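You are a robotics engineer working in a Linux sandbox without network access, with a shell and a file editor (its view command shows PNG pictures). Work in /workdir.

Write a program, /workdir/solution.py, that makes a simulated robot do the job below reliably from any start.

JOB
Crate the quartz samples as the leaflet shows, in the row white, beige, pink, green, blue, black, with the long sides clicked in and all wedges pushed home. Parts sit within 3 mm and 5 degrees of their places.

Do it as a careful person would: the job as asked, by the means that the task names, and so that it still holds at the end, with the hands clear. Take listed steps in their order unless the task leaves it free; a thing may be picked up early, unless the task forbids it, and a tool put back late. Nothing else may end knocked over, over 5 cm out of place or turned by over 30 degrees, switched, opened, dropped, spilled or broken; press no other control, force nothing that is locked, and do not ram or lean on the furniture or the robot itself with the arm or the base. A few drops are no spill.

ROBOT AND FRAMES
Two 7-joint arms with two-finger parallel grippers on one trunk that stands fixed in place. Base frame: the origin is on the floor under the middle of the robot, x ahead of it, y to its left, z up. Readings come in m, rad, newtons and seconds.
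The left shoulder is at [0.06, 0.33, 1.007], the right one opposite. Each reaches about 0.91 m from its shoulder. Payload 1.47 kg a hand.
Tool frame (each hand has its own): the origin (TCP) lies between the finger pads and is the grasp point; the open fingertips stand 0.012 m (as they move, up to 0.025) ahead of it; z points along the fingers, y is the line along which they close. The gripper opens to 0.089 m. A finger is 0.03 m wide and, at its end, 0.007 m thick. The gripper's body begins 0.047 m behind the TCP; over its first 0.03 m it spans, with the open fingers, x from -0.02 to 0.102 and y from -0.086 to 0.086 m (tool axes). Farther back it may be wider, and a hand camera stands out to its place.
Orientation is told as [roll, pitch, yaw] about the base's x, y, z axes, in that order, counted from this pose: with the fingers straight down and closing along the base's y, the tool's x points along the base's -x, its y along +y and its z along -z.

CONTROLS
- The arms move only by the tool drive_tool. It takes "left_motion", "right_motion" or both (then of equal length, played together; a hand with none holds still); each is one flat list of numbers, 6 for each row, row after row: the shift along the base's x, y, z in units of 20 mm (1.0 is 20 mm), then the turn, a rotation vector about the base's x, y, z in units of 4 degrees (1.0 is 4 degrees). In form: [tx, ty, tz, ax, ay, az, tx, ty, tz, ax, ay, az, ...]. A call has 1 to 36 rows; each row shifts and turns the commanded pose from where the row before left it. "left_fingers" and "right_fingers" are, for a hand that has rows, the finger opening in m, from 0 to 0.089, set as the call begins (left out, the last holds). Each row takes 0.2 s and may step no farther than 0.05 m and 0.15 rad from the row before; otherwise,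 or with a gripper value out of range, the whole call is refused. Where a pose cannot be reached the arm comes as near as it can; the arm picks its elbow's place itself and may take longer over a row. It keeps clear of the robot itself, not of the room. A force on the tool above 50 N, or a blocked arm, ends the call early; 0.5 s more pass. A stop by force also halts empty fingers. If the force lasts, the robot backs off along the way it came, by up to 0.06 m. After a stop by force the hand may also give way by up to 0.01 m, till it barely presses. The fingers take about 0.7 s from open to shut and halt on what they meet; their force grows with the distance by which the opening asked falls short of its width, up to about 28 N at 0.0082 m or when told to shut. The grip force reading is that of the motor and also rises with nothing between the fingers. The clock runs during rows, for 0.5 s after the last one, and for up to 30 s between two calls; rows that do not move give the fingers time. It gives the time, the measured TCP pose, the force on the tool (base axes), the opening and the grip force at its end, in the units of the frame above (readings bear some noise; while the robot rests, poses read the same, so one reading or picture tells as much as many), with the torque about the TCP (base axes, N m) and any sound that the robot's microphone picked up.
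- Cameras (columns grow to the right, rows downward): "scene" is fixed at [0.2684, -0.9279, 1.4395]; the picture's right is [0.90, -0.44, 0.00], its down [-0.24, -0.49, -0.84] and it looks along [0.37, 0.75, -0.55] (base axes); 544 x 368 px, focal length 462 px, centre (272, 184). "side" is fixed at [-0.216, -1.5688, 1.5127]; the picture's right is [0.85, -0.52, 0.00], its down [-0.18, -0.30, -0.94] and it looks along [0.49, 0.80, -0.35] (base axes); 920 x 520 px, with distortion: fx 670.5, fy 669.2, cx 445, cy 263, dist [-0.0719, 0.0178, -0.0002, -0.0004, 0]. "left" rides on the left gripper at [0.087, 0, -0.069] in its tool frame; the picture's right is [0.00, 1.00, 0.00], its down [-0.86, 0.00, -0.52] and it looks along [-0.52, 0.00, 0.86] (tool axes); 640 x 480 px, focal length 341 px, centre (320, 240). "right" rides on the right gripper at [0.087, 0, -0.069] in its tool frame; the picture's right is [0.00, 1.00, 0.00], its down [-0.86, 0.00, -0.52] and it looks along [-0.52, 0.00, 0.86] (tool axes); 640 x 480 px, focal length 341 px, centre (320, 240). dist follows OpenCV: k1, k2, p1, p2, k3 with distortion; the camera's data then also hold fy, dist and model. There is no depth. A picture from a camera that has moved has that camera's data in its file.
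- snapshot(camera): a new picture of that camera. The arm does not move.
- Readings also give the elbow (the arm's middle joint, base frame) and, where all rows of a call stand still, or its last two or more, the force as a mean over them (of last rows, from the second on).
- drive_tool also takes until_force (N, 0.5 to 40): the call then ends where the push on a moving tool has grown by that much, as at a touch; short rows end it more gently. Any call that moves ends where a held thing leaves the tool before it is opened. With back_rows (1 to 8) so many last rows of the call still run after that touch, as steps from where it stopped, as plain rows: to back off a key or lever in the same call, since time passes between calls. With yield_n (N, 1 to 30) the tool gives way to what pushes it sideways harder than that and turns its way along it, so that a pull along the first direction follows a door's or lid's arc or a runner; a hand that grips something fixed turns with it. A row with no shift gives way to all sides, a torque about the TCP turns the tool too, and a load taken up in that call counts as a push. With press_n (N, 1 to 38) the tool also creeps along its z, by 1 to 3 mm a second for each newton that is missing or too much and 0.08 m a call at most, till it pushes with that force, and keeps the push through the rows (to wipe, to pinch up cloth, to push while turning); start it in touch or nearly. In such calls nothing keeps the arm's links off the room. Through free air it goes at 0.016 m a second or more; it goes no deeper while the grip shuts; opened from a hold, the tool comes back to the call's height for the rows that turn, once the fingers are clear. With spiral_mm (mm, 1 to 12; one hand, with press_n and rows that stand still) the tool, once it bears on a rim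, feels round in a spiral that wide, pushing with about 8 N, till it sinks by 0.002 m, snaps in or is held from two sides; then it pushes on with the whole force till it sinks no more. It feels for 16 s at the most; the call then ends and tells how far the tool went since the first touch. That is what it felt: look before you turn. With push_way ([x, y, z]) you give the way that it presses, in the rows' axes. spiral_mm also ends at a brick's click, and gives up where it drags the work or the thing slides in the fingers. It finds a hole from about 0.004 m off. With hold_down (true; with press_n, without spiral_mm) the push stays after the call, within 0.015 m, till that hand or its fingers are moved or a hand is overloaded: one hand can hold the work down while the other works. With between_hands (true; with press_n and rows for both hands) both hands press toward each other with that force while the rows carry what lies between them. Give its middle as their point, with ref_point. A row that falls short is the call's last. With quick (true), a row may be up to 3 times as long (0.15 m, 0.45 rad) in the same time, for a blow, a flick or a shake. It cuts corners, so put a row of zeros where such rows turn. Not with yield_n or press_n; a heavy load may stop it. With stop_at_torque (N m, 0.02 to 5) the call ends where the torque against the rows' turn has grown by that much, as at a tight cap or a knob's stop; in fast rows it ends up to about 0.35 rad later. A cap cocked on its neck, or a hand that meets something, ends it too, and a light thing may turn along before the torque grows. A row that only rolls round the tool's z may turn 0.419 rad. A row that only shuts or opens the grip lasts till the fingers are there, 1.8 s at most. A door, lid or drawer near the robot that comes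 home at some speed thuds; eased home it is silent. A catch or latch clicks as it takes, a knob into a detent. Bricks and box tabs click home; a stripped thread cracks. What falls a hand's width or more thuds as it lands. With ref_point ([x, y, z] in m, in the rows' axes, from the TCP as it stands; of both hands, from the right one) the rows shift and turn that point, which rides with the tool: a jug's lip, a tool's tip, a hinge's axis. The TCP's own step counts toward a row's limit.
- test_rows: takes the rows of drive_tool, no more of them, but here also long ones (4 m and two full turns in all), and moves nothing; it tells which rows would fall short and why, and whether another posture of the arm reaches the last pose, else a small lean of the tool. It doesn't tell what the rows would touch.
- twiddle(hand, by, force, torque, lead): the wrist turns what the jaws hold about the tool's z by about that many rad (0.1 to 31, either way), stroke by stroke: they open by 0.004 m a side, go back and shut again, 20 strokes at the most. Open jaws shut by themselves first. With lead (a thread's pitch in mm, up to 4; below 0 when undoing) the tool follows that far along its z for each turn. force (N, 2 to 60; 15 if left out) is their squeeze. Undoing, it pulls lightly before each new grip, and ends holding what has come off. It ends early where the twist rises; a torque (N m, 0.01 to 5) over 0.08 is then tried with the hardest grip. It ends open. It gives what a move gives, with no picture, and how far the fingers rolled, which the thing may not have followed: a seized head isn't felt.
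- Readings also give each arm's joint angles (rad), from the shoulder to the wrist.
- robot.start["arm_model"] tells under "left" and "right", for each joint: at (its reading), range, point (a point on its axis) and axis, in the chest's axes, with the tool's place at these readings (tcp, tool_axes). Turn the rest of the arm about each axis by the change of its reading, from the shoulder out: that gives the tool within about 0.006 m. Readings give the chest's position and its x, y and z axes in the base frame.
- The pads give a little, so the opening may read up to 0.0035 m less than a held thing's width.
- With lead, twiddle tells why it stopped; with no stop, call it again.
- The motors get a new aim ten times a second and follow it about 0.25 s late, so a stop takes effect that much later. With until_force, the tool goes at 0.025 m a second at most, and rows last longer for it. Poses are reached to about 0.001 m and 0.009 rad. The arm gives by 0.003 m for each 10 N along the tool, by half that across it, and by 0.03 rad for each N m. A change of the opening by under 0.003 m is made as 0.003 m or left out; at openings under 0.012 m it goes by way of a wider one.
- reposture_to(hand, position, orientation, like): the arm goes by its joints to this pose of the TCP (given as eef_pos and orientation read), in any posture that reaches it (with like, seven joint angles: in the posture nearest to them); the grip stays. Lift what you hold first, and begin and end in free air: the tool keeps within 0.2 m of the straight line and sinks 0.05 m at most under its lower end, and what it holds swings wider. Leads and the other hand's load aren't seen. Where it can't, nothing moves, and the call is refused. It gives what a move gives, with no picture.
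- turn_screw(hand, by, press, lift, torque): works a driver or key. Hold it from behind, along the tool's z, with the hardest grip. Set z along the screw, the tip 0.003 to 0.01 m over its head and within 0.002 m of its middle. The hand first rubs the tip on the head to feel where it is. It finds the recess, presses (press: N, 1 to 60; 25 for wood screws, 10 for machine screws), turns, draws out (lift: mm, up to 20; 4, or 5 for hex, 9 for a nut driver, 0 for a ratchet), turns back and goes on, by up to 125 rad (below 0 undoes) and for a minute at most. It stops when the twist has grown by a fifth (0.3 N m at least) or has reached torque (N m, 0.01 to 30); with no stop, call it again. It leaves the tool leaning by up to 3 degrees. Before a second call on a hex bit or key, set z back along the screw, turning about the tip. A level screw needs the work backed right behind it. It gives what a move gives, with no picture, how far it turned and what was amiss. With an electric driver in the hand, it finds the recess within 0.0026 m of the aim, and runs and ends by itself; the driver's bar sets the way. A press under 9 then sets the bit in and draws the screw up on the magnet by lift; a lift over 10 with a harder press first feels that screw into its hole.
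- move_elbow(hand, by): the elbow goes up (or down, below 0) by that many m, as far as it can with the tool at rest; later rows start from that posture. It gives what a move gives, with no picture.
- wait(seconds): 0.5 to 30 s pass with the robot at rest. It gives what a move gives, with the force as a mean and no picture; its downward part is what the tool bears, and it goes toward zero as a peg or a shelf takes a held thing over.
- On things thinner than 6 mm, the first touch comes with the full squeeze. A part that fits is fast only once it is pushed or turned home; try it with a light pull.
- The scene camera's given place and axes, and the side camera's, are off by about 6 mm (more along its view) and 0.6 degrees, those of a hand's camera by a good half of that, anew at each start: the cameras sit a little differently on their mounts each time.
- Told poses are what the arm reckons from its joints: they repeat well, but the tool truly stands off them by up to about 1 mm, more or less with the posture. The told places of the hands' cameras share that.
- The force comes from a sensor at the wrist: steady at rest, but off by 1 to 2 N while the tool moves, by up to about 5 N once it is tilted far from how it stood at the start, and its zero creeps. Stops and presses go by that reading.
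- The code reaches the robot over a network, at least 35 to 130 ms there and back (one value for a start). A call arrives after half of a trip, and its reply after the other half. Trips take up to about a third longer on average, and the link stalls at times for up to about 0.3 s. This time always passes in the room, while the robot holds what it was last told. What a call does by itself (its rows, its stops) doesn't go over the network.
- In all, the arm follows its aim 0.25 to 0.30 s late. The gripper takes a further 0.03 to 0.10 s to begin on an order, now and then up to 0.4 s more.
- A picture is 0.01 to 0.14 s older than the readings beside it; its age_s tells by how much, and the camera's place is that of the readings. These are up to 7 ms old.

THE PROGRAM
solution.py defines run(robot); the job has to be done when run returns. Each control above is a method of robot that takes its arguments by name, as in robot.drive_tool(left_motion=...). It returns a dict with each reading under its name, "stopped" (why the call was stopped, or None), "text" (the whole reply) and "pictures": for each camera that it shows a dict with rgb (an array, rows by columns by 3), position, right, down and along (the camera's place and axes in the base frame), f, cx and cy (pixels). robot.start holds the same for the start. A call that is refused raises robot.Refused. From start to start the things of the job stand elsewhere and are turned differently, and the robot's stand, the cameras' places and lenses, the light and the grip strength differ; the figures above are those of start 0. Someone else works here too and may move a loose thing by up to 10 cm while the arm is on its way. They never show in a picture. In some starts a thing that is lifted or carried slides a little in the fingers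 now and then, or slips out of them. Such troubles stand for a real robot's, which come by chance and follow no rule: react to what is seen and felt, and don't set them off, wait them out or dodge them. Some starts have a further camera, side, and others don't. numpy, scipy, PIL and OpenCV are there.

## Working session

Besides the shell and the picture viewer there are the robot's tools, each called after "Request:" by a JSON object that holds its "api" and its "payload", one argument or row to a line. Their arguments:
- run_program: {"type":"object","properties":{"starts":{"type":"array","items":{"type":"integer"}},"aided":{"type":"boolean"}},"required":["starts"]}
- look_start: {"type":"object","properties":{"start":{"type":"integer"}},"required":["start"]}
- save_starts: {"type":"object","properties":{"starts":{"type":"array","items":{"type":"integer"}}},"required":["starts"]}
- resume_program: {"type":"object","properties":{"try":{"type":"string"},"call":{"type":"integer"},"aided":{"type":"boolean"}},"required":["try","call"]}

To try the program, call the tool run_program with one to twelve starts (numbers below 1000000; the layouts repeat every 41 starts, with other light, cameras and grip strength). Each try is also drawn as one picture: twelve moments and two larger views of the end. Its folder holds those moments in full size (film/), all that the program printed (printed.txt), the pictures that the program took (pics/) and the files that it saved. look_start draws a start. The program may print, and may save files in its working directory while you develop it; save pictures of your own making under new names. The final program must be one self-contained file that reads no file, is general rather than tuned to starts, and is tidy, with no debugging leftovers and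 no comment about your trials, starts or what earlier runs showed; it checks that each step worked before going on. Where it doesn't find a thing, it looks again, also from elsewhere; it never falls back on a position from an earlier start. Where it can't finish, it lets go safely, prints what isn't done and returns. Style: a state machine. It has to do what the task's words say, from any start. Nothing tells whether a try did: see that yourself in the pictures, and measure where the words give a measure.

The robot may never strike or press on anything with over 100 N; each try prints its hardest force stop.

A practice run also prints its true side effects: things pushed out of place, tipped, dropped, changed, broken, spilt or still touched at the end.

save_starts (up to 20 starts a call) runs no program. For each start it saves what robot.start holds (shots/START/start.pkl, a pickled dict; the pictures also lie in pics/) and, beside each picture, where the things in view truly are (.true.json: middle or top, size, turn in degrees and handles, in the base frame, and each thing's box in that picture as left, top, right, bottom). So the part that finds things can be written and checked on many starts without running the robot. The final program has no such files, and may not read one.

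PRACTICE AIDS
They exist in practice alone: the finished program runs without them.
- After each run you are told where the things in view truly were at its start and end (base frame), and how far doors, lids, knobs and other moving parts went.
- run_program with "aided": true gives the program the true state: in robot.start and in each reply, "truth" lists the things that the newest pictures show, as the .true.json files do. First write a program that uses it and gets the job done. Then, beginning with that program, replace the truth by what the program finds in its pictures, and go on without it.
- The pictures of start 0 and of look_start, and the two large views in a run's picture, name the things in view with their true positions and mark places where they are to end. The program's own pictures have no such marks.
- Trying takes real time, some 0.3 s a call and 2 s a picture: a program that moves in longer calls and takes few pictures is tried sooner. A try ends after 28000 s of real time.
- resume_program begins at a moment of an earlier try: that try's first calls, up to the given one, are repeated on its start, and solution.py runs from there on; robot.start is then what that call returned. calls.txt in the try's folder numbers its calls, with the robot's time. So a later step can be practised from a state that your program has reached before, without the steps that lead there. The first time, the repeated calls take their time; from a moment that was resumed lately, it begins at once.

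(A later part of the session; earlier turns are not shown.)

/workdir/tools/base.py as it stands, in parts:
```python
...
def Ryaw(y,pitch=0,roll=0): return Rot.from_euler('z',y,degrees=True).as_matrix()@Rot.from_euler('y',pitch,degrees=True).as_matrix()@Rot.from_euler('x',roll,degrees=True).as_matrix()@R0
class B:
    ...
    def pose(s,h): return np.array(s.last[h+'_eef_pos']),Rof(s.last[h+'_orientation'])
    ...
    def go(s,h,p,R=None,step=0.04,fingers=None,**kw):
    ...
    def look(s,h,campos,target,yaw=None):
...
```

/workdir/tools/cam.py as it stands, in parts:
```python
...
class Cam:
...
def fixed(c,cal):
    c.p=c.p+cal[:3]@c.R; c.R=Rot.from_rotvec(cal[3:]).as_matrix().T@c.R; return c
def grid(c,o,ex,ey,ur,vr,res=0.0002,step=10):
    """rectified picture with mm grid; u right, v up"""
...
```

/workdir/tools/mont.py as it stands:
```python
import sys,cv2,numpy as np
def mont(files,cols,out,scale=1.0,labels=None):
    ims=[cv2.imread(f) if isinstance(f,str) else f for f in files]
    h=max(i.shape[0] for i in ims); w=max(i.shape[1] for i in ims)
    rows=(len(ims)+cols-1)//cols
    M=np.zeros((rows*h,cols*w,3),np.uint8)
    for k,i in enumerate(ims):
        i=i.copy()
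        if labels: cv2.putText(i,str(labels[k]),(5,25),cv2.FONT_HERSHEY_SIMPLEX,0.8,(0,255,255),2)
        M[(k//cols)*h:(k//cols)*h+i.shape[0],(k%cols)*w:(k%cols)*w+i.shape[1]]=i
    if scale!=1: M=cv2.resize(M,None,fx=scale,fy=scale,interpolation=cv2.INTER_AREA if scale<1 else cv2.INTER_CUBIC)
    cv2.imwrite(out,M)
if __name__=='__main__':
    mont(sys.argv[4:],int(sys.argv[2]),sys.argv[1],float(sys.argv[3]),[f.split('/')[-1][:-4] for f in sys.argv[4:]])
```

View /workdir/view/m.png

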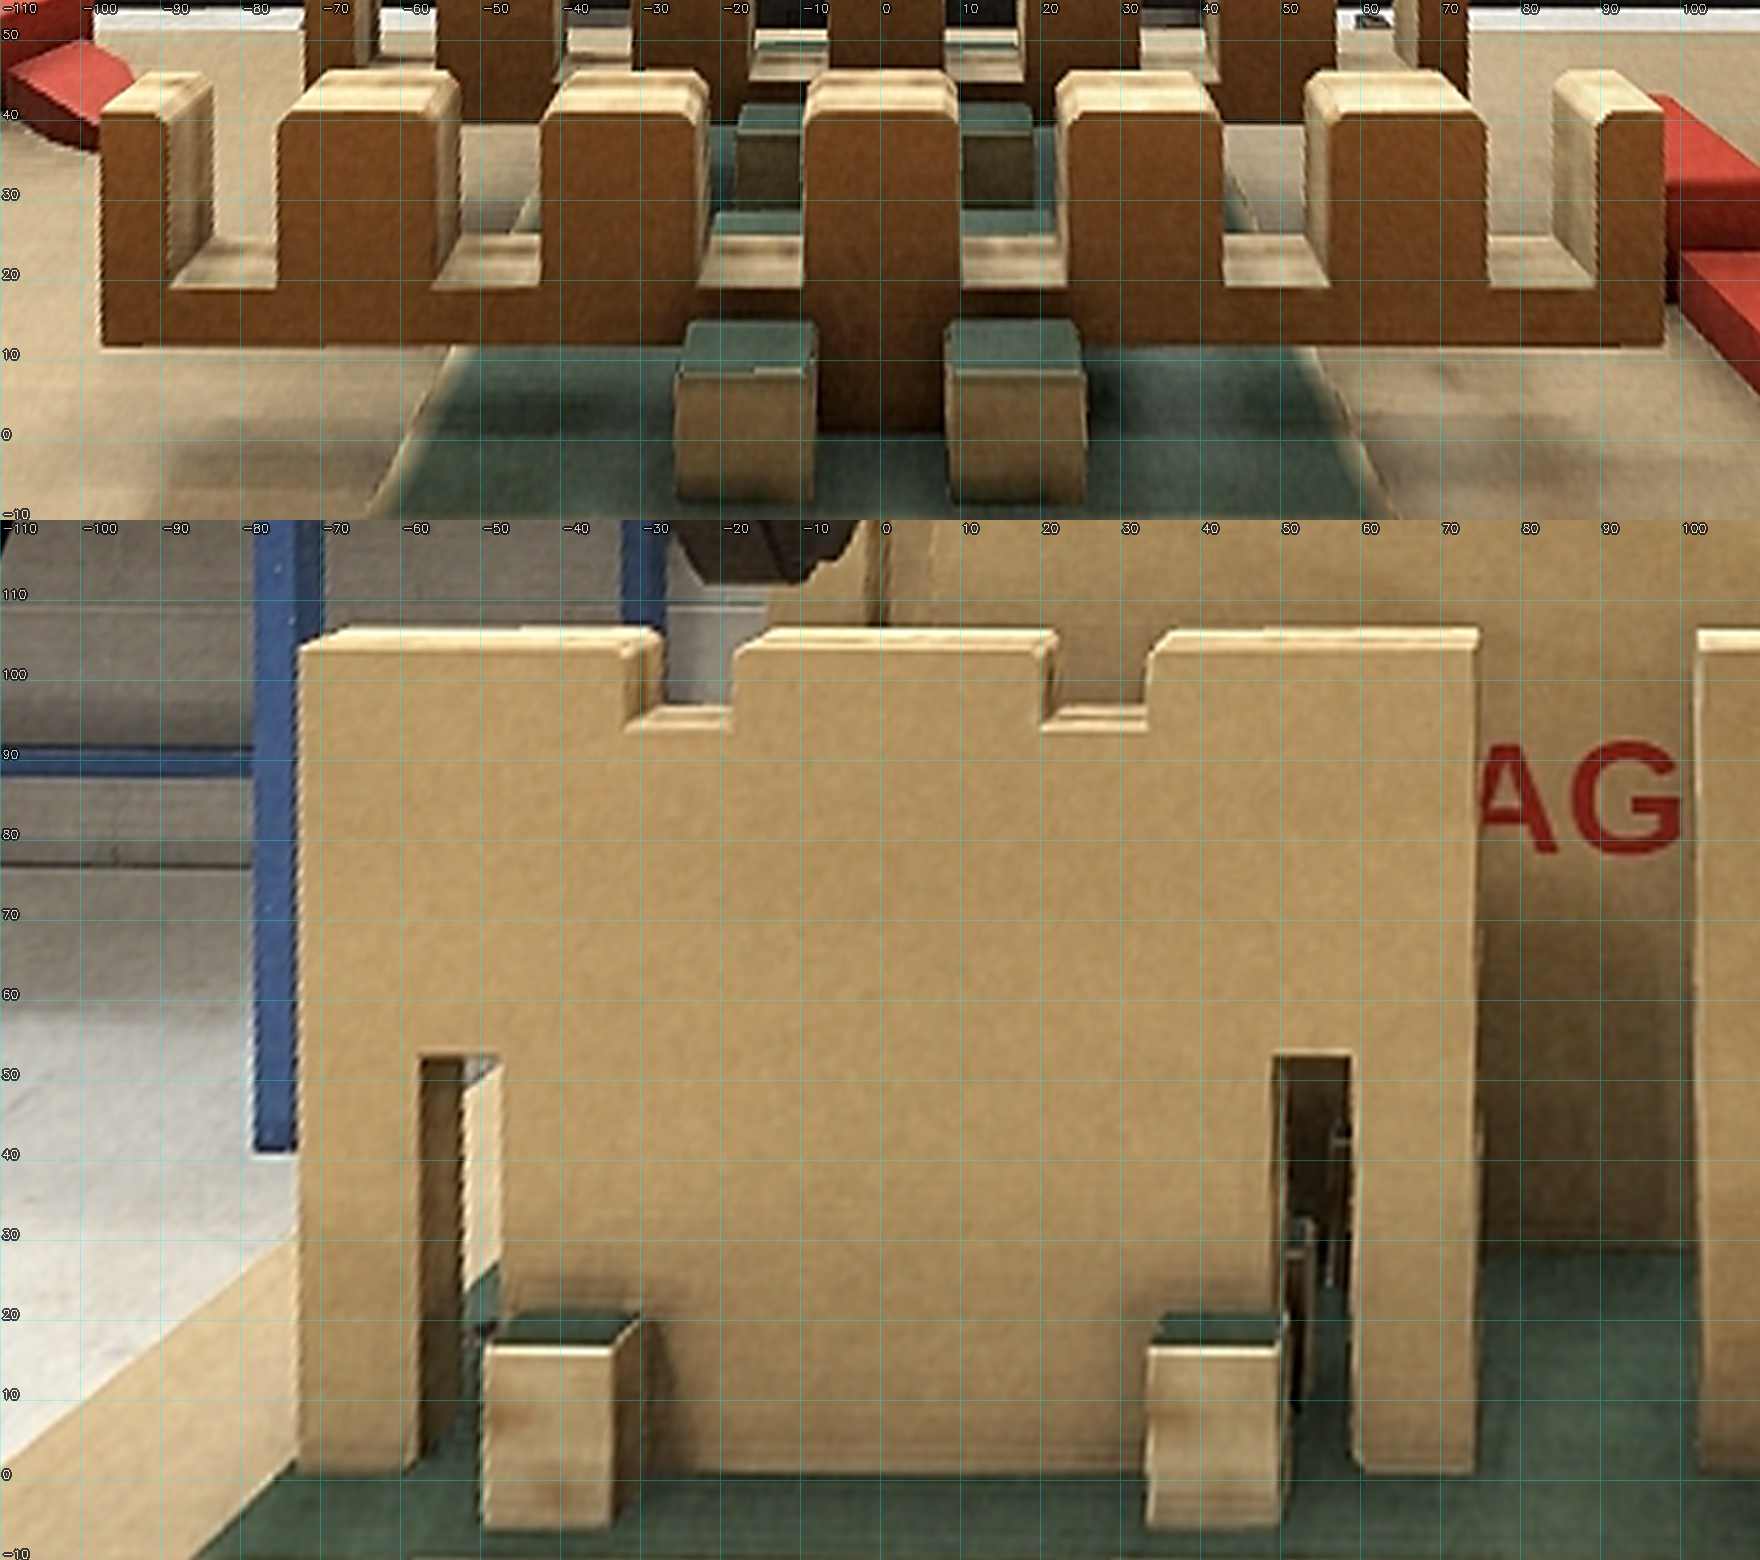

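View /workdir/view/m2.png

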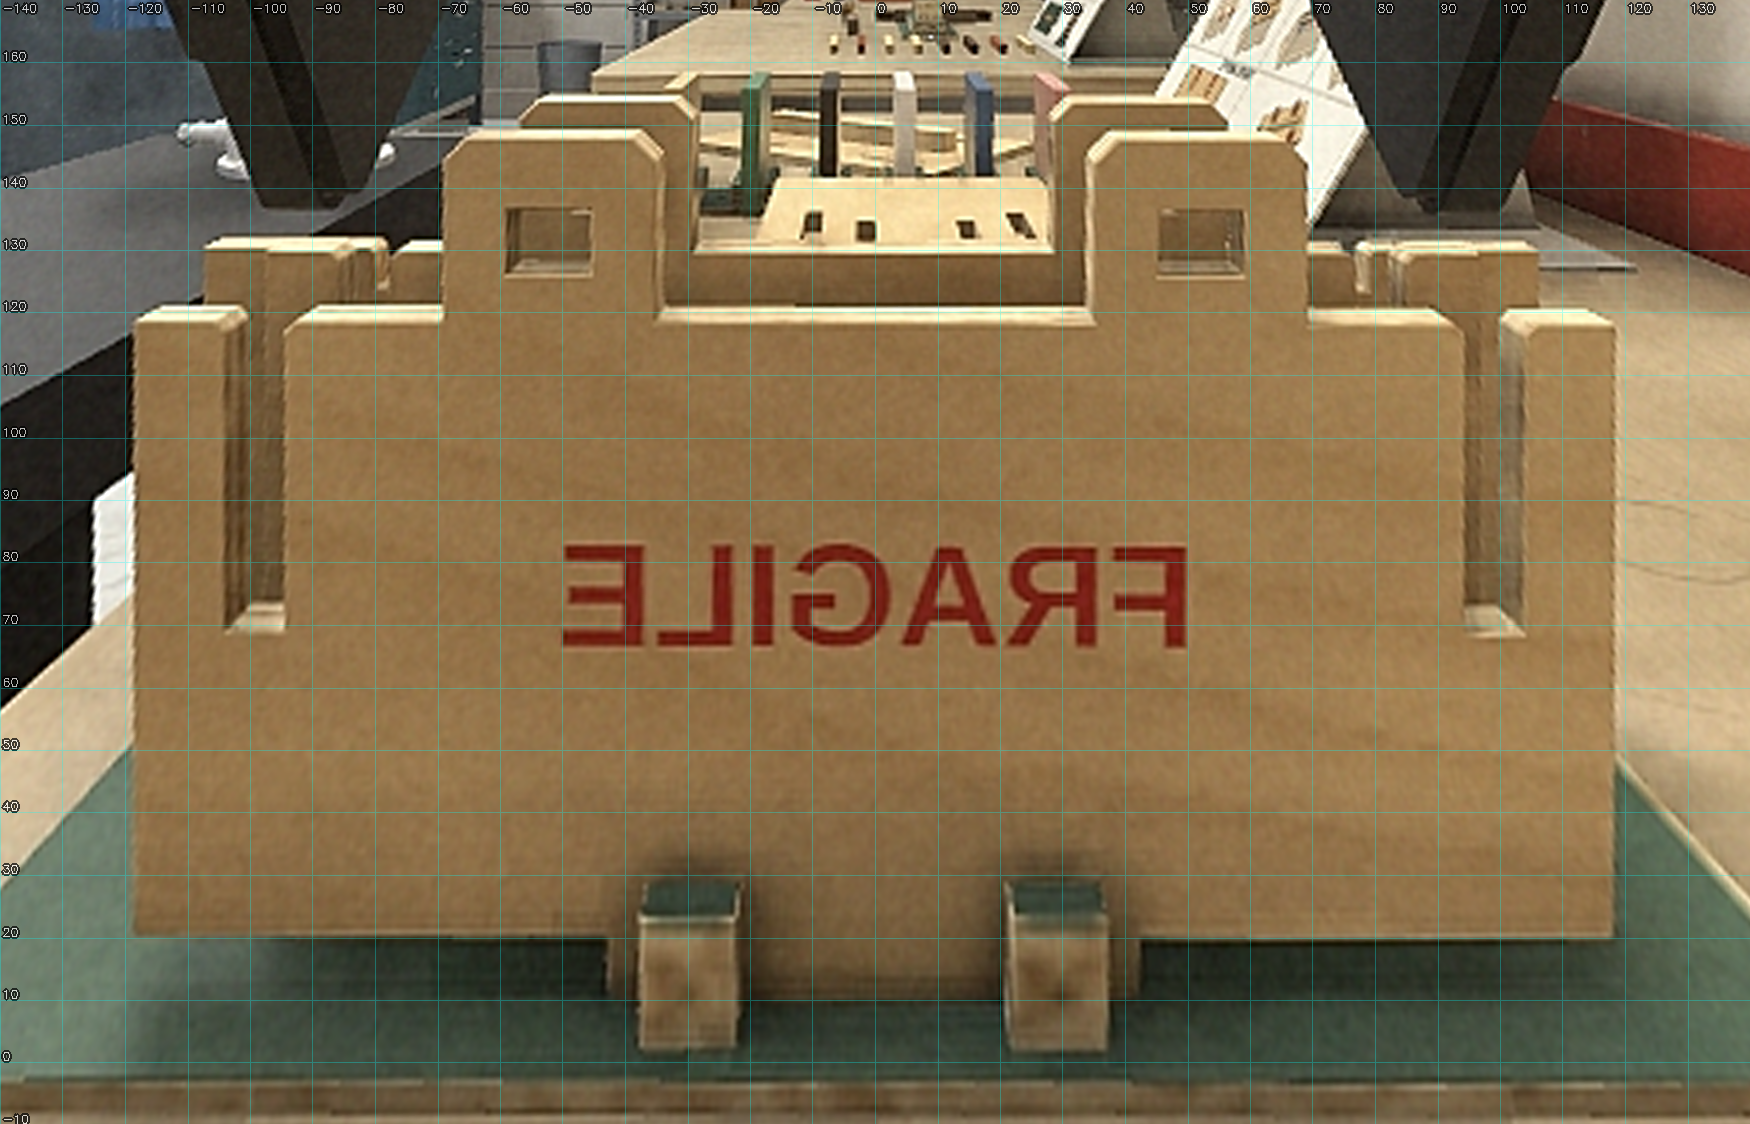

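```bash
cd /workdir; python3 - <<'E'
import sys; sys.path.insert(0,'tools')
from cam import *
cal=np.load('tools/cal8_left.npy')
C=lambda n: fixed(Cam(f'runs/005_start8/pics/{n:03d}_left'),cal)
dx,dy=-0.0008,-0.0012
cv2.imwrite('view/m2.png',grid(C(51),[0.5+dx,0.42+0.0045+dy,0.7455],[1,0,0],[0,0,1],(-140,140),(-10,170),0.00016))
# wedge, top views
ims=[]
for n,z in ((36,0.7595),(36,0.7495),(40,0.7595),(40,0.7495)):
    a=np.radians(-87)
    ims.append(grid(C(n),[0.392+dx,0.259+dy,z],[-np.sin(a),np.cos(a),0],[-np.cos(a),-np.sin(a),0],(-40,40),(-25,25),0.0001,5))
cv2.imwrite('view/m.png',np.vstack([np.hstack(ims[:2]),np.hstack(ims[2:])]))
r=Cam('runs/005_start8/pics/070_right'); a=np.radians(35)
cv2.imwrite('view/m3.png',grid(r,[0.494,-0.399,0.749],[np.cos(a),np.sin(a),0],[-np.sin(a),np.cos(a),0],(-140,140),(-95,95),0.0002))
E
```

```text
(no output)
```

View /workdir/view/m2.png

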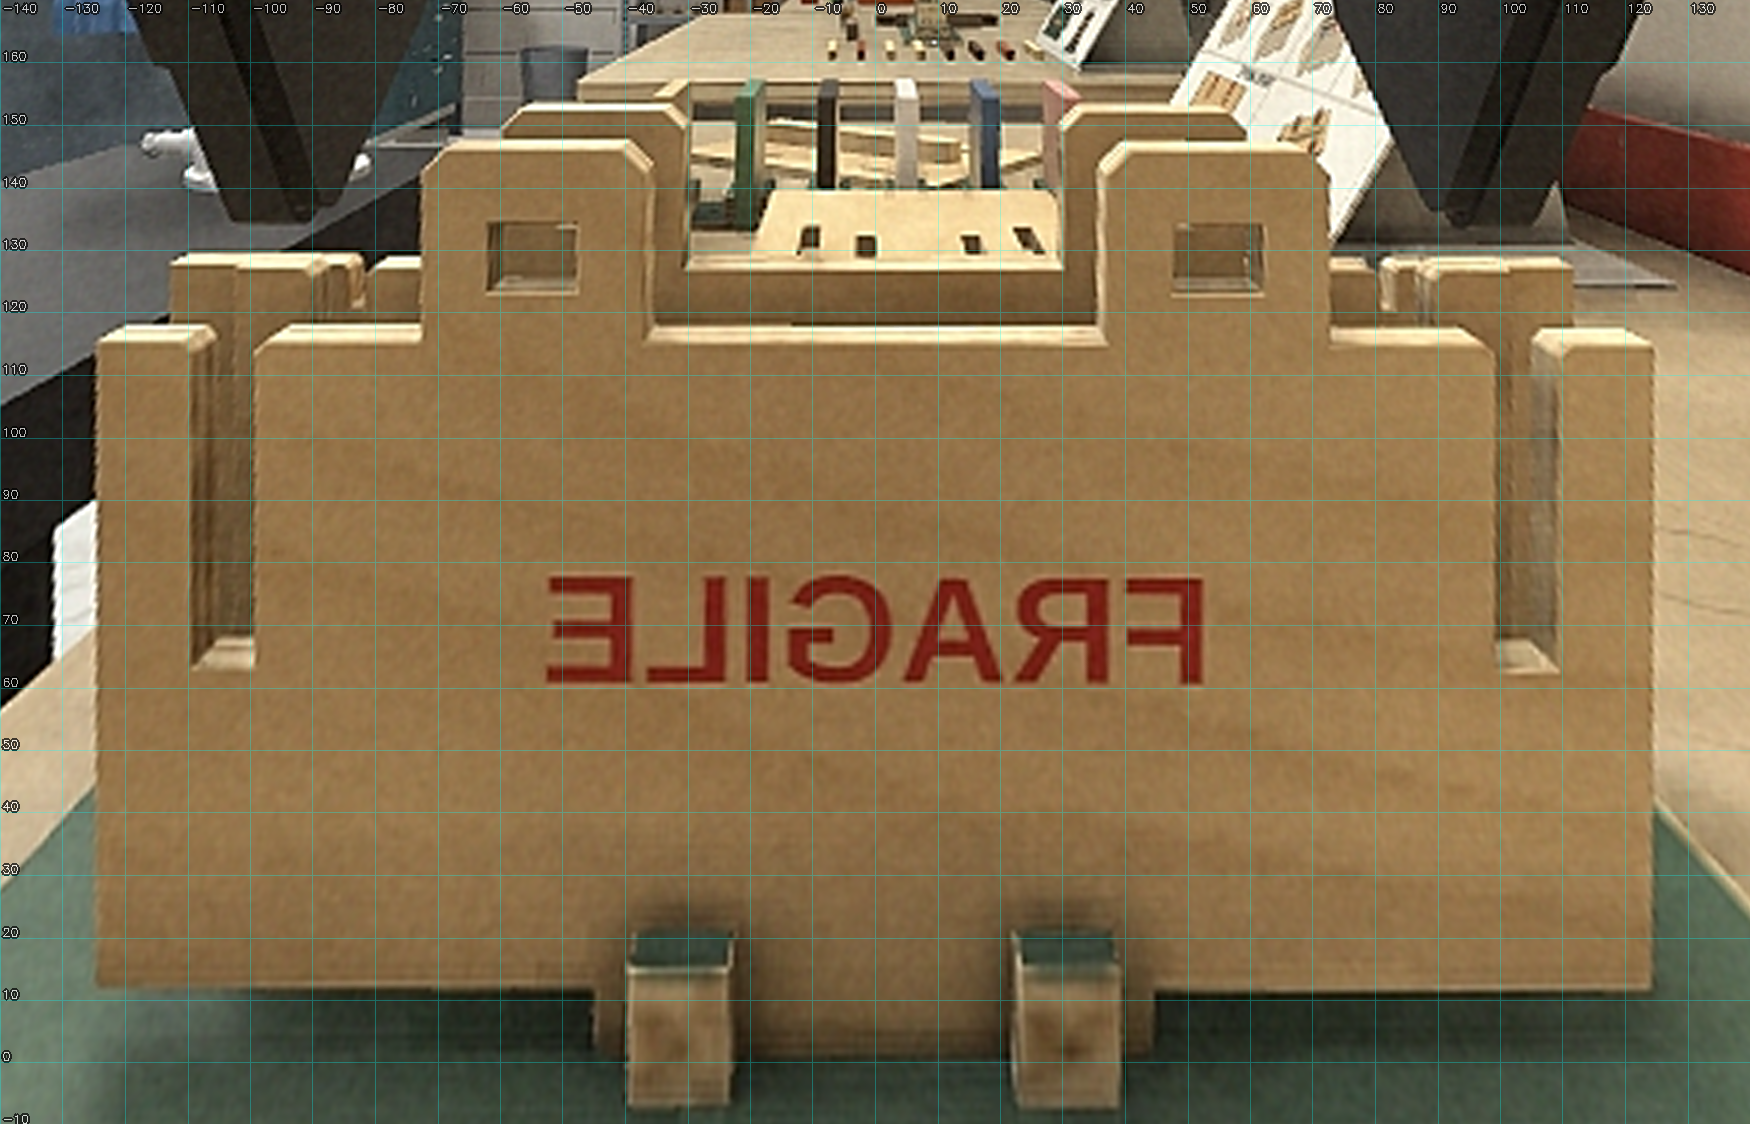

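View /workdir/view/m.png

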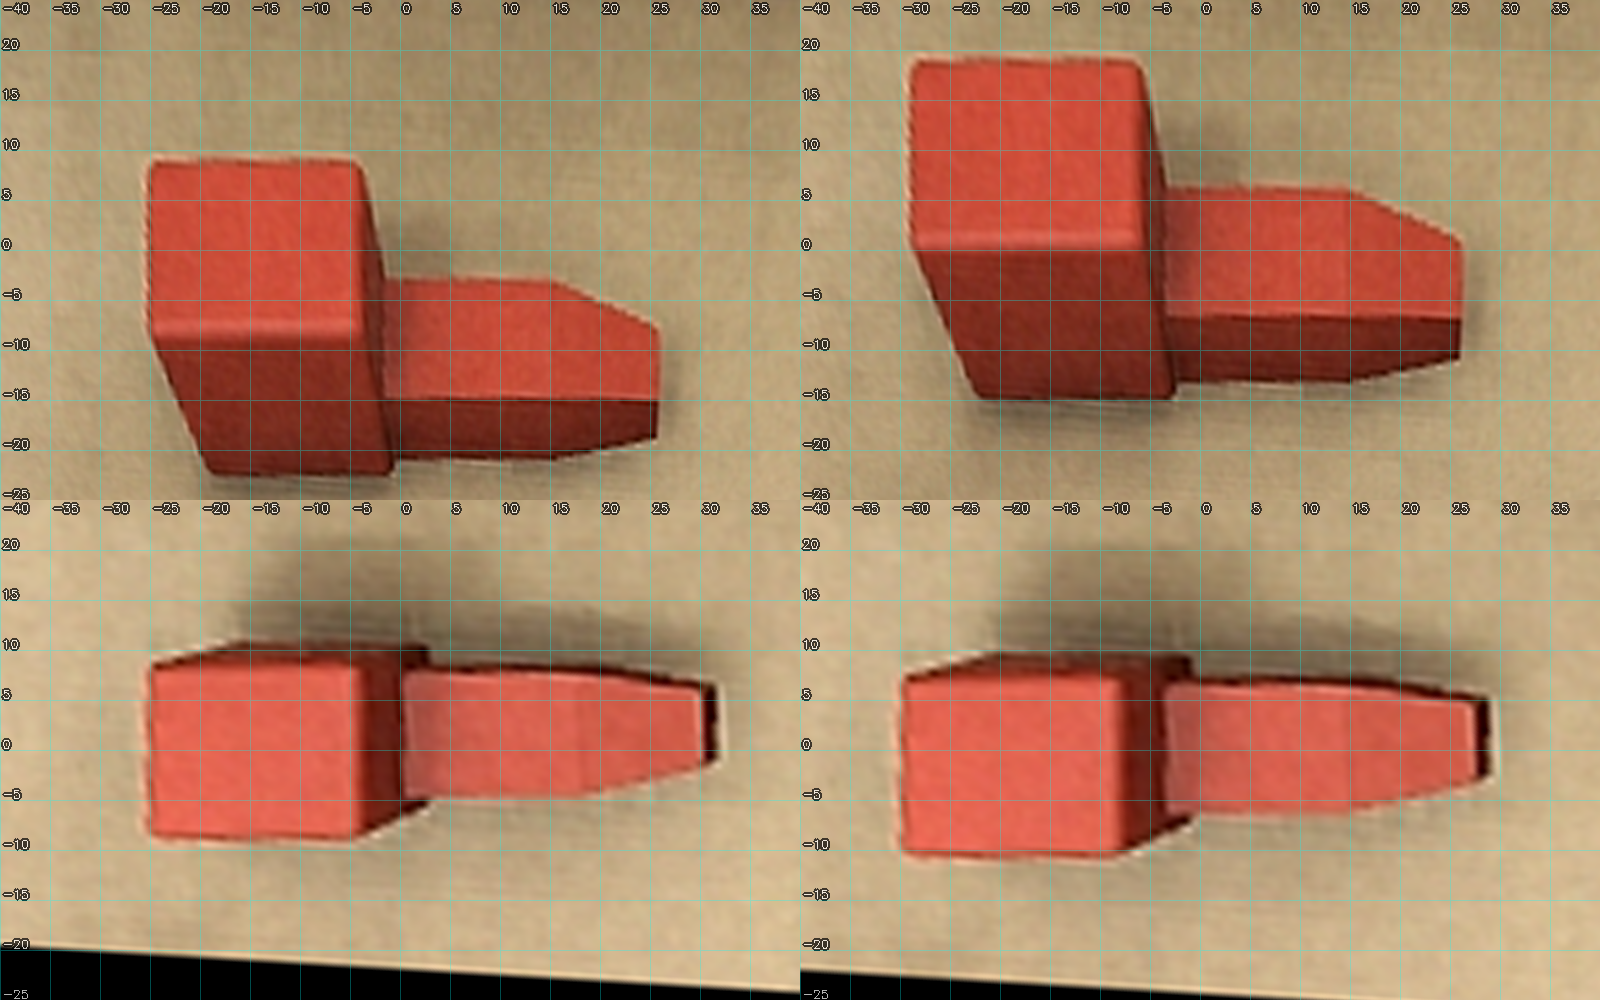

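View /workdir/view/m3.png

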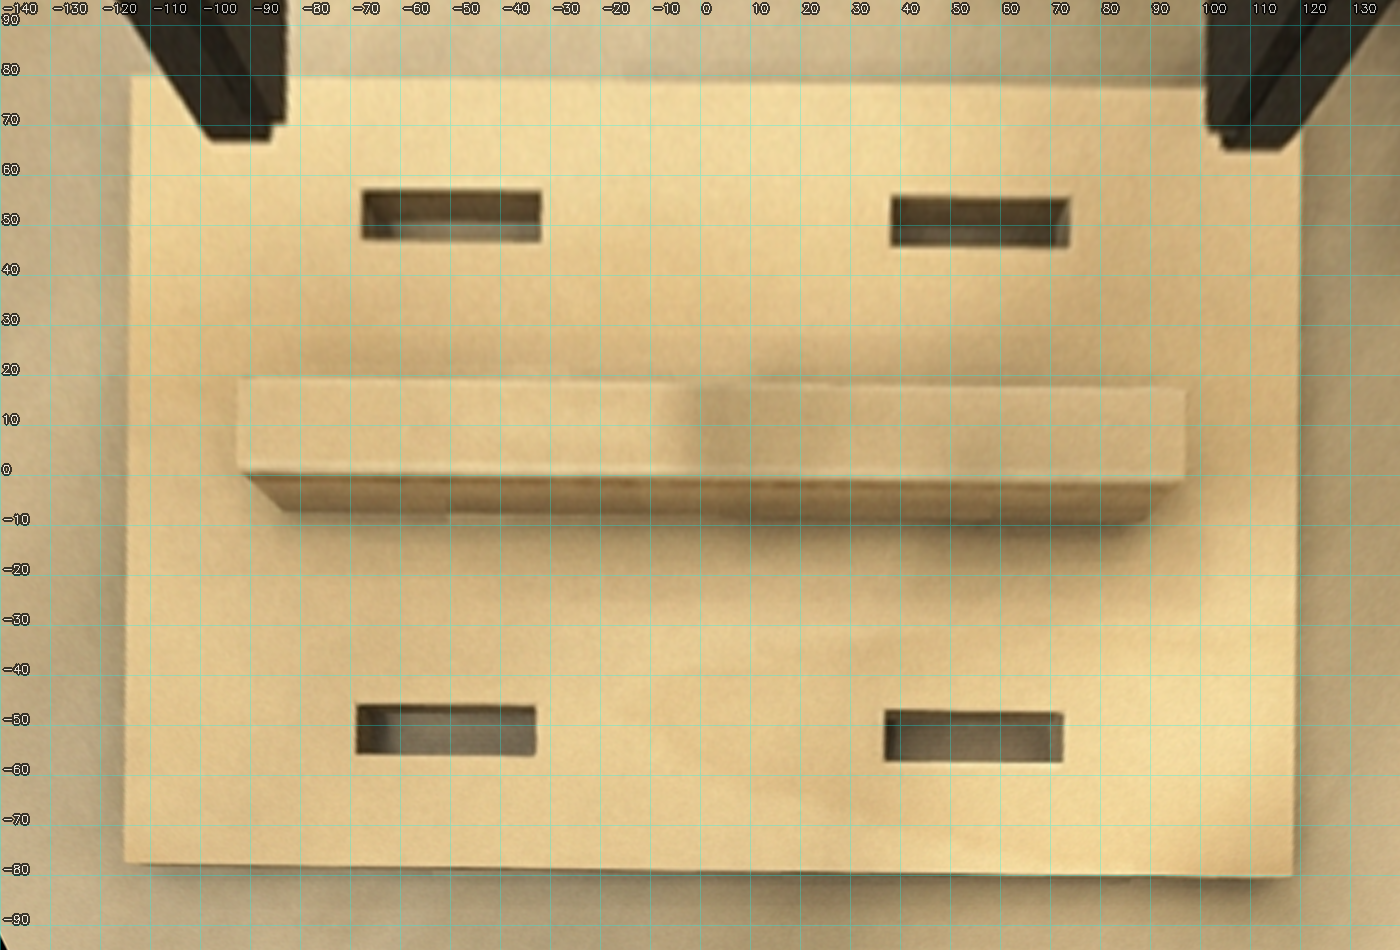

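```bash
cd /workdir; cat tools/base.py > solution.py; cat >> solution.py <<'E'
def run(robot):
    b=B(robot)
    def S(h): return robot.snapshot(camera=h)
    def fing(h,w):
        b.last=robot.drive_tool(**{h+'_motion':[0]*6,h+'_fingers':w}); print('fing',w,b.last[h+'_grip_width'],b.last[h+'_grasp_force'],b.last['clock'])
    b.go('right',[0.4,-0.3,1.1],Ryaw(0))
    b.go('left',[0.45,0.12,1.02],Ryaw(90))
    # right camera looks along +y
    b.go('right',[0.45,-0.25,1.1],Ryaw(-90))
    b.go('right',[0.45,-0.25,1.1],Ryaw(-180))
    b.go('right',[0.45,-0.25,1.1],Ryaw(-270))
    b.look('right',[0.45,-0.17,1.12],[0.45,0.12,1.08],90)
    for w in (0.089,0.05,0.03,0.02,0.012,0.0):
        fing('left',w); S('right'); S('left'); print(b.pose('left'))
    fing('left',0.03)
    b.go('left',[0.45,0.12,1.02],Ryaw(180)); S('right')
    fing('left',0.0); S('right')
    b.go('left',[0.45,0.02,1.08],Ryaw(180)); S('right')
    b.go('left',[0.45,0.12,1.02],Ryaw(180))
    b.go('left',[0.45,0.12,1.02],Ryaw(270)); S('right')
    b.go('left',[0.45,0.02,1.08],Ryaw(270)); S('right')
    for w in (0.012,0.02,0.03,0.05):
        fing('left',w); S('right')
    b.go('left',[0.45,0.12,1.02],Ryaw(180))
    b.go('left',[0.55,0.12,0.92],Ryaw(90))
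    for d in ([0,0,0],[0.0003,0,0],[0.0003,0,0],[0.0003,0,0],[0.0003,0,0],[0.0003,0,0],[0.0003,0,0],[-0.0005,0,0],[-0.0005,0,0],[-0.0005,0,0],[-0.0005,0,0],[0,0.0005,0],[0,0.0005,0],[0,0.0005,0],[0,0.0005,0],[0,-0.001,0],[0,-0.001,0],[0,0,-0.005],[0,0,-0.005],[0,0,0],[0,0,0]):
        b.go('left',b.cmd['left'][0]+d)
    r=robot.test_rows(left_motion=[10,0,0,0,0,0]); print(r['text'], r.keys())
E
```

```text
(no output)
```

Request:
{"api": "run_program", "payload": {
  "starts": [8]
}}

```text
start 8: the program ran to its end; ended at 67 s after 68 calls; force stops 0; side effects: none; picture: runs/006_start8/film.png
truly, at the start (base frame, m): notched comb middle [0.35, 0.02, 0.766], turned -90.0 degrees; short crate end middle [0.412, 0.33, 0.798], turned 0.0 degrees; padded batten middle [0.575, 0.249, 0.747], turned 1.0 degrees; notched comb middle [0.394, 0.02, 0.766], turned -90.0 degrees; short crate end middle [0.588, 0.33, 0.798], turned 0.0 degrees; padded batten middle [0.548, 0.201, 0.747], turned -178.0 degrees; white quartz sample middle [0.525, -0.195, 0.786], turned -90.0 degrees; beige quartz sample middle [0.375, -0.195, 0.786], turned -90.0 degrees; pink quartz sample middle [0.625, -0.195, 0.786], turned -90.0 degrees; green quartz sample middle [0.425, -0.195, 0.786], turned -90.0 degrees; blue quartz sample middle [0.575, -0.195, 0.786], turned -90.0 degrees; black quartz sample middle [0.475, -0.195, 0.786], turned -90.0 degrees; slotted crate lid middle [0.494, -0.399, 0.753], turned 35.0 degrees; red crate wedge middle [0.392, 0.259, 0.75], turned -87.0 degrees; red crate wedge middle [0.375, 0.147, 0.75], turned -89.0 degrees; red crate wedge middle [0.361, 0.205, 0.75], turned -4.0 degrees
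truly, at the end (base frame, m): notched comb middle [0.35, 0.02, 0.766], turned -90.0 degrees; short crate end middle [0.412, 0.33, 0.798], turned 0.0 degrees; padded batten middle [0.575, 0.249, 0.747], turned 1.0 degrees; notched comb middle [0.394, 0.02, 0.766], turned -90.0 degrees; short crate end middle [0.588, 0.33, 0.798], turned 0.0 degrees; padded batten middle [0.548, 0.201, 0.747], turned -178.0 degrees; white quartz sample middle [0.525, -0.195, 0.786], turned -90.0 degrees; beige quartz sample middle [0.375, -0.195, 0.786], turned -90.0 degrees; pink quartz sample middle [0.625, -0.195, 0.786], turned -90.0 degrees; green quartz sample middle [0.425, -0.195, 0.786], turned -90.0 degrees; blue quartz sample middle [0.575, -0.195, 0.786], turned -90.0 degrees; black quartz sample middle [0.475, -0.195, 0.786], turned -90.0 degrees; slotted crate lid middle [0.494, -0.399, 0.753], turned 35.0 degrees; red crate wedge middle [0.392, 0.259, 0.75], turned -87.0 degrees; red crate wedge middle [0.375, 0.147, 0.75], turned -89.0 degrees; red crate wedge middle [0.361, 0.205, 0.75], turned -4.0 degrees
2.1
left go [0.5512 0.12   0.92  ] -> [0.5512 0.12   0.9195] rpy [0.003, -0.002, 1.567] F [-0.2, -0.1, 0.0] w 0.0499 stop None t 53.0
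left go [0.5515 0.12   0.92  ] -> [0.5523 0.1211 0.9193] rpy [0.003, -0.002, 1.567] F [-0.1, 0.0, 0.1] w 0.0499 stop None t 53.8
left go [0.5518 0.12   0.92  ] -> [0.5523 0.121  0.9193] rpy [0.003, -0.002, 1.567] F [-0.1, -0.1, -0.2] w 0.0499 stop None t 54.7
left go [0.5513 0.12   0.92  ] -> [0.5523 0.121  0.9193] rpy [0.003, -0.002, 1.567] F [-0.2, -0.2, -0.1] w 0.0499 stop None t 55.5
left go [0.5508 0.12   0.92  ] -> [0.5514 0.1213 0.9194] rpy [0.003, -0.002, 1.567] F [-0.1, -0.3, -0.2] w 0.0499 stop None t 56.4
left go [0.5503 0.12   0.92  ] -> [0.5502 0.1203 0.9195] rpy [0.003, -0.002, 1.567] F [0.0, -0.2, 0.0] w 0.0499 stop None t 57.2
left go [0.5498 0.12   0.92  ] -> [0.5502 0.1205 0.9195] rpy [0.003, -0.002, 1.567] F [-0.1, -0.1, 0.0] w 0.0499 stop None t 58.1
left go [0.5498 0.1205 0.92  ] -> [0.5504 0.1216 0.9195] rpy [0.003, -0.002, 1.567] F [0.2, -0.1, 0.1] w 0.0499 stop None t 58.9
left go [0.5498 0.121  0.92  ] -> [0.5504 0.1214 0.9196] rpy [0.003, -0.002, 1.567] F [-0.1, 0.0, -0.2] w 0.0499 stop None t 59.8
left go [0.5498 0.1215 0.92  ] -> [0.5506 0.1225 0.9194] rpy [0.003, -0.002, 1.567] F [0.0, -0.2, 0.1] w 0.0499 stop None t 60.6
left go [0.5498 0.122  0.92  ] -> [0.5505 0.1224 0.9195] rpy [0.003, -0.002, 1.567] F [-0.1, -0.3, -0.1] w 0.0499 stop None t 61.5
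left go [0.5498 0.121  0.92  ] -> [0.5503 0.1212 0.9194] rpy [0.003, -0.002, 1.567] F [0.2, -0.1, 0.0] w 0.0499 stop None t 62.3
left go [0.5498 0.12   0.92  ] -> [0.5502 0.1202 0.9194] rpy [0.003, -0.002, 1.567] F [0.0, 0.0, 0.0] w 0.0499 stop None t 63.2
left go [0.5498 0.12   0.915 ] -> [0.5501 0.12   0.9151] rpy [0.003, -0.002, 1.567] F [0.2, -0.3, 0.1] w 0.0499 stop None t 64.0
left go [0.5498 0.12   0.91  ] -> [0.5499 0.1202 0.9096] rpy [0.003, -0.002, 1.567] F [0.0, -0.1, 0.2] w 0.0499 stop None t 64.9
left go [0.5498 0.12   0.91  ] -> [0.55   0.1202 0.9098] rpy [0.003, -0.002, 1.567] F [0.1, -0.2, 0.3] w 0.0499 stop None t 65.7
left go [0.5498 0.12   0.91  ] -> [0.5499 0.1202 0.9098] rpy [0.003, -0.002, 1.567] F [0.0, -0.2, 0.1] w 0.0499 stop None t 66.6
left hand would fall short: row 1 (row 1: the arm is stretched; short by 0.014 m and 0.0 rad; no clear posture reaches the last pose from here; it does with the tool turned by [0.0, -0.262, 0.0] rad about the base axes) dict_keys(['stopped', 'text', 'left hand would fall short', 'pictures'])
```

```bash
cd /workdir; cut -c1-150 runs/006_start8/printed.txt | grep -v array | head -50; fs=$(ls runs/006_start8/pics/*_right.png | grep -v 000_); python3 tools/mont.py view/m.png 4 0.75 $fs;  fs=$(ls runs/006_start8/pics/*_left.png | grep -v 000_); python3 tools/mont.py view/m2.png 3 1 $fs
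```

```text
right go [ 0.4 -0.3  1.1] -> [ 0.3998 -0.3001  1.0997] rpy [0.002, -0.002, 0.002] F [-0.3, 0.3, 0.1] w 0.0888 stop None t 1.5
left go [0.45 0.12 1.02] -> [0.4507 0.1205 1.0198] rpy [0.0, -0.002, 1.573] F [-0.1, -0.2, -0.2] w 0.0888 stop None t 4.7
right go [ 0.45 -0.25  1.1 ] -> [ 0.4493 -0.251   1.1   ] rpy [-0.004, -0.002, -1.569] F [0.0, 0.1, 0.2] w 0.0888 stop None t 8.0
right go [ 0.45 -0.25  1.1 ] -> [ 0.4492 -0.2501  1.1   ] rpy [-0.002, -0.002, -3.138] F [-0.1, -0.1, 0.0] w 0.0888 stop None t 11.2
right go [ 0.45 -0.25  1.1 ] -> [ 0.4493 -0.2514  1.0998] rpy [-0.003, -0.002, 1.574] F [0.0, 0.0, -0.1] w 0.0888 stop None t 14.5
right go [ 0.45   -0.0616  1.144 ] -> [ 0.4495 -0.0619  1.1443] rpy [-0.003, -0.885, 1.573] F [-0.1, 0.7, 0.1] w 0.0888 stop None t 16.6
fing 0.089 0.0888 0.0 17.5
       [-9.99997979e-01, -2.03673204e-04,  1.99999863e-03],
       [-1.99999867e-03,  2.16840434e-19, -9.99998000e-01]]))
fing 0.05 0.0499 0.2 18.9
       [-9.99997979e-01, -2.03673204e-04,  1.99999863e-03],
       [-1.99999867e-03,  2.16840434e-19, -9.99998000e-01]]))
fing 0.03 0.0299 0.1 20.4
       [-9.99997979e-01, -2.03673204e-04,  1.99999863e-03],
       [-1.99999867e-03,  2.16840434e-19, -9.99998000e-01]]))
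fing 0.02 0.02 0.3 21.6
       [-9.99997979e-01, -2.03673204e-04,  1.99999863e-03],
       [-1.99999867e-03,  2.16840434e-19, -9.99998000e-01]]))
fing 0.012 0.012 0.1 22.9
       [-9.99997979e-01, -2.03673204e-04,  1.99999863e-03],
       [-1.99999867e-03,  2.16840434e-19, -9.99998000e-01]]))
fing 0.0 0.0 22.1 24.1
       [-9.99997979e-01, -2.03673204e-04,  1.99999863e-03],
       [-1.99999867e-03,  2.16840434e-19, -9.99998000e-01]]))
fing 0.03 0.0299 0.1 25.6
left go [0.45 0.12 1.02] -> [0.4506 0.1204 1.0197] rpy [0.0, -0.002, -3.14] F [-0.1, 0.0, 0.1] w 0.0299 stop None t 28.8
fing 0.0 0.0 22.4 30.2
left go [0.45 0.02 1.08] -> [0.4502 0.0202 1.0795] rpy [-0.002, -0.002, -3.142] F [0.1, -0.1, -0.2] w 0.0 stop None t 31.5
left go [0.45 0.12 1.02] -> [0.4496 0.1203 1.0191] rpy [0.001, -0.001, 3.142] F [-0.4, 0.0, -0.1] w 0.0 stop None t 32.9
left go [0.45 0.12 1.02] -> [0.4497 0.1202 1.0192] rpy [0.0, -0.002, -1.574] F [-0.1, -0.1, 0.0] w 0.0 stop None t 36.1
left go [0.45 0.02 1.08] -> [0.4503 0.0203 1.0788] rpy [0.0, 0.0, -1.574] F [-0.1, -0.2, 0.1] w 0.0 stop None t 37.5
fing 0.012 0.012 0.1 38.6
fing 0.02 0.02 0.1 39.8
fing 0.03 0.0299 0.1 41.0
fing 0.05 0.0499 0.0 42.1
left go [0.45 0.12 1.02] -> [0.4501 0.1212 1.0197] rpy [0.004, 0.004, 3.138] F [0.1, -0.1, 0.4] w 0.0499 stop None t 45.5
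left go [0.55 0.12 0.92] -> [0.5507 0.1202 0.9201] rpy [0.003, -0.002, 1.566] F [0.0, 0.0, 0.3] w 0.0499 stop None t 48.7
left go [0.55 0.12 0.92] -> [0.5502 0.1205 0.9195] rpy [0.003, -0.002, 1.567] F [-0.1, -0.2, 0.0] w 0.0499 stop None t 49.6
left go [0.5503 0.12   0.92  ] -> [0.5503 0.1205 0.9196] rpy [0.003, -0.002, 1.567] F [-0.2, -0.3, -0.2] w 0.0499 stop None t 50.4
left go [0.5506 0.12   0.92  ] -> [0.5512 0.1201 0.9194] rpy [0.003, -0.002, 1.567] F [-0.2, -0.1, 0.0] w 0.0499 stop None t 51.3
left go [0.5509 0.12   0.92  ] -> [0.5512 0.12   0.9195] rpy [0.003, -0.002, 1.567] F [-0.1, -0.1, 0.2] w 0.0499 stop None t 52.1
left go [0.5512 0.12   0.92  ] -> [0.5512 0.12   0.9195] rpy [0.003, -0.002, 1.567] F [-0.2, -0.1, 0.0] w 0.0499 stop None t 53.0
left go [0.5515 0.12   0.92  ] -> [0.5523 0.1211 0.9193] rpy [0.003, -0.002, 1.567] F [-0.1, 0.0, 0.1] w 0.0499 stop None t 53.8
left go [0.5518 0.12   0.92  ] -> [0.5523 0.121  0.9193] rpy [0.003, -0.002, 1.567] F [-0.1, -0.1, -0.2] w 0.0499 stop None t 54.7
left go [0.5513 0.12   0.92  ] -> [0.5523 0.121  0.9193] rpy [0.003, -0.002, 1.567] F [-0.2, -0.2, -0.1] w 0.0499 stop None t 55.5
left go [0.5508 0.12   0.92  ] -> [0.5514 0.1213 0.9194] rpy [0.003, -0.002, 1.567] F [-0.1, -0.3, -0.2] w 0.0499 stop None t 56.4
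left go [0.5503 0.12   0.92  ] -> [0.5502 0.1203 0.9195] rpy [0.003, -0.002, 1.567] F [0.0, -0.2, 0.0] w 0.0499 stop None t 57.2
left go [0.5498 0.12   0.92  ] -> [0.5502 0.1205 0.9195] rpy [0.003, -0.002, 1.567] F [-0.1, -0.1, 0.0] w 0.0499 stop None t 58.1
left go [0.5498 0.1205 0.92  ] -> [0.5504 0.1216 0.9195] rpy [0.003, -0.002, 1.567] F [0.2, -0.1, 0.1] w 0.0499 stop None t 58.9
left go [0.5498 0.121  0.92  ] -> [0.5504 0.1214 0.9196] rpy [0.003, -0.002, 1.567] F [-0.1, 0.0, -0.2] w 0.0499 stop None t 59.8
```

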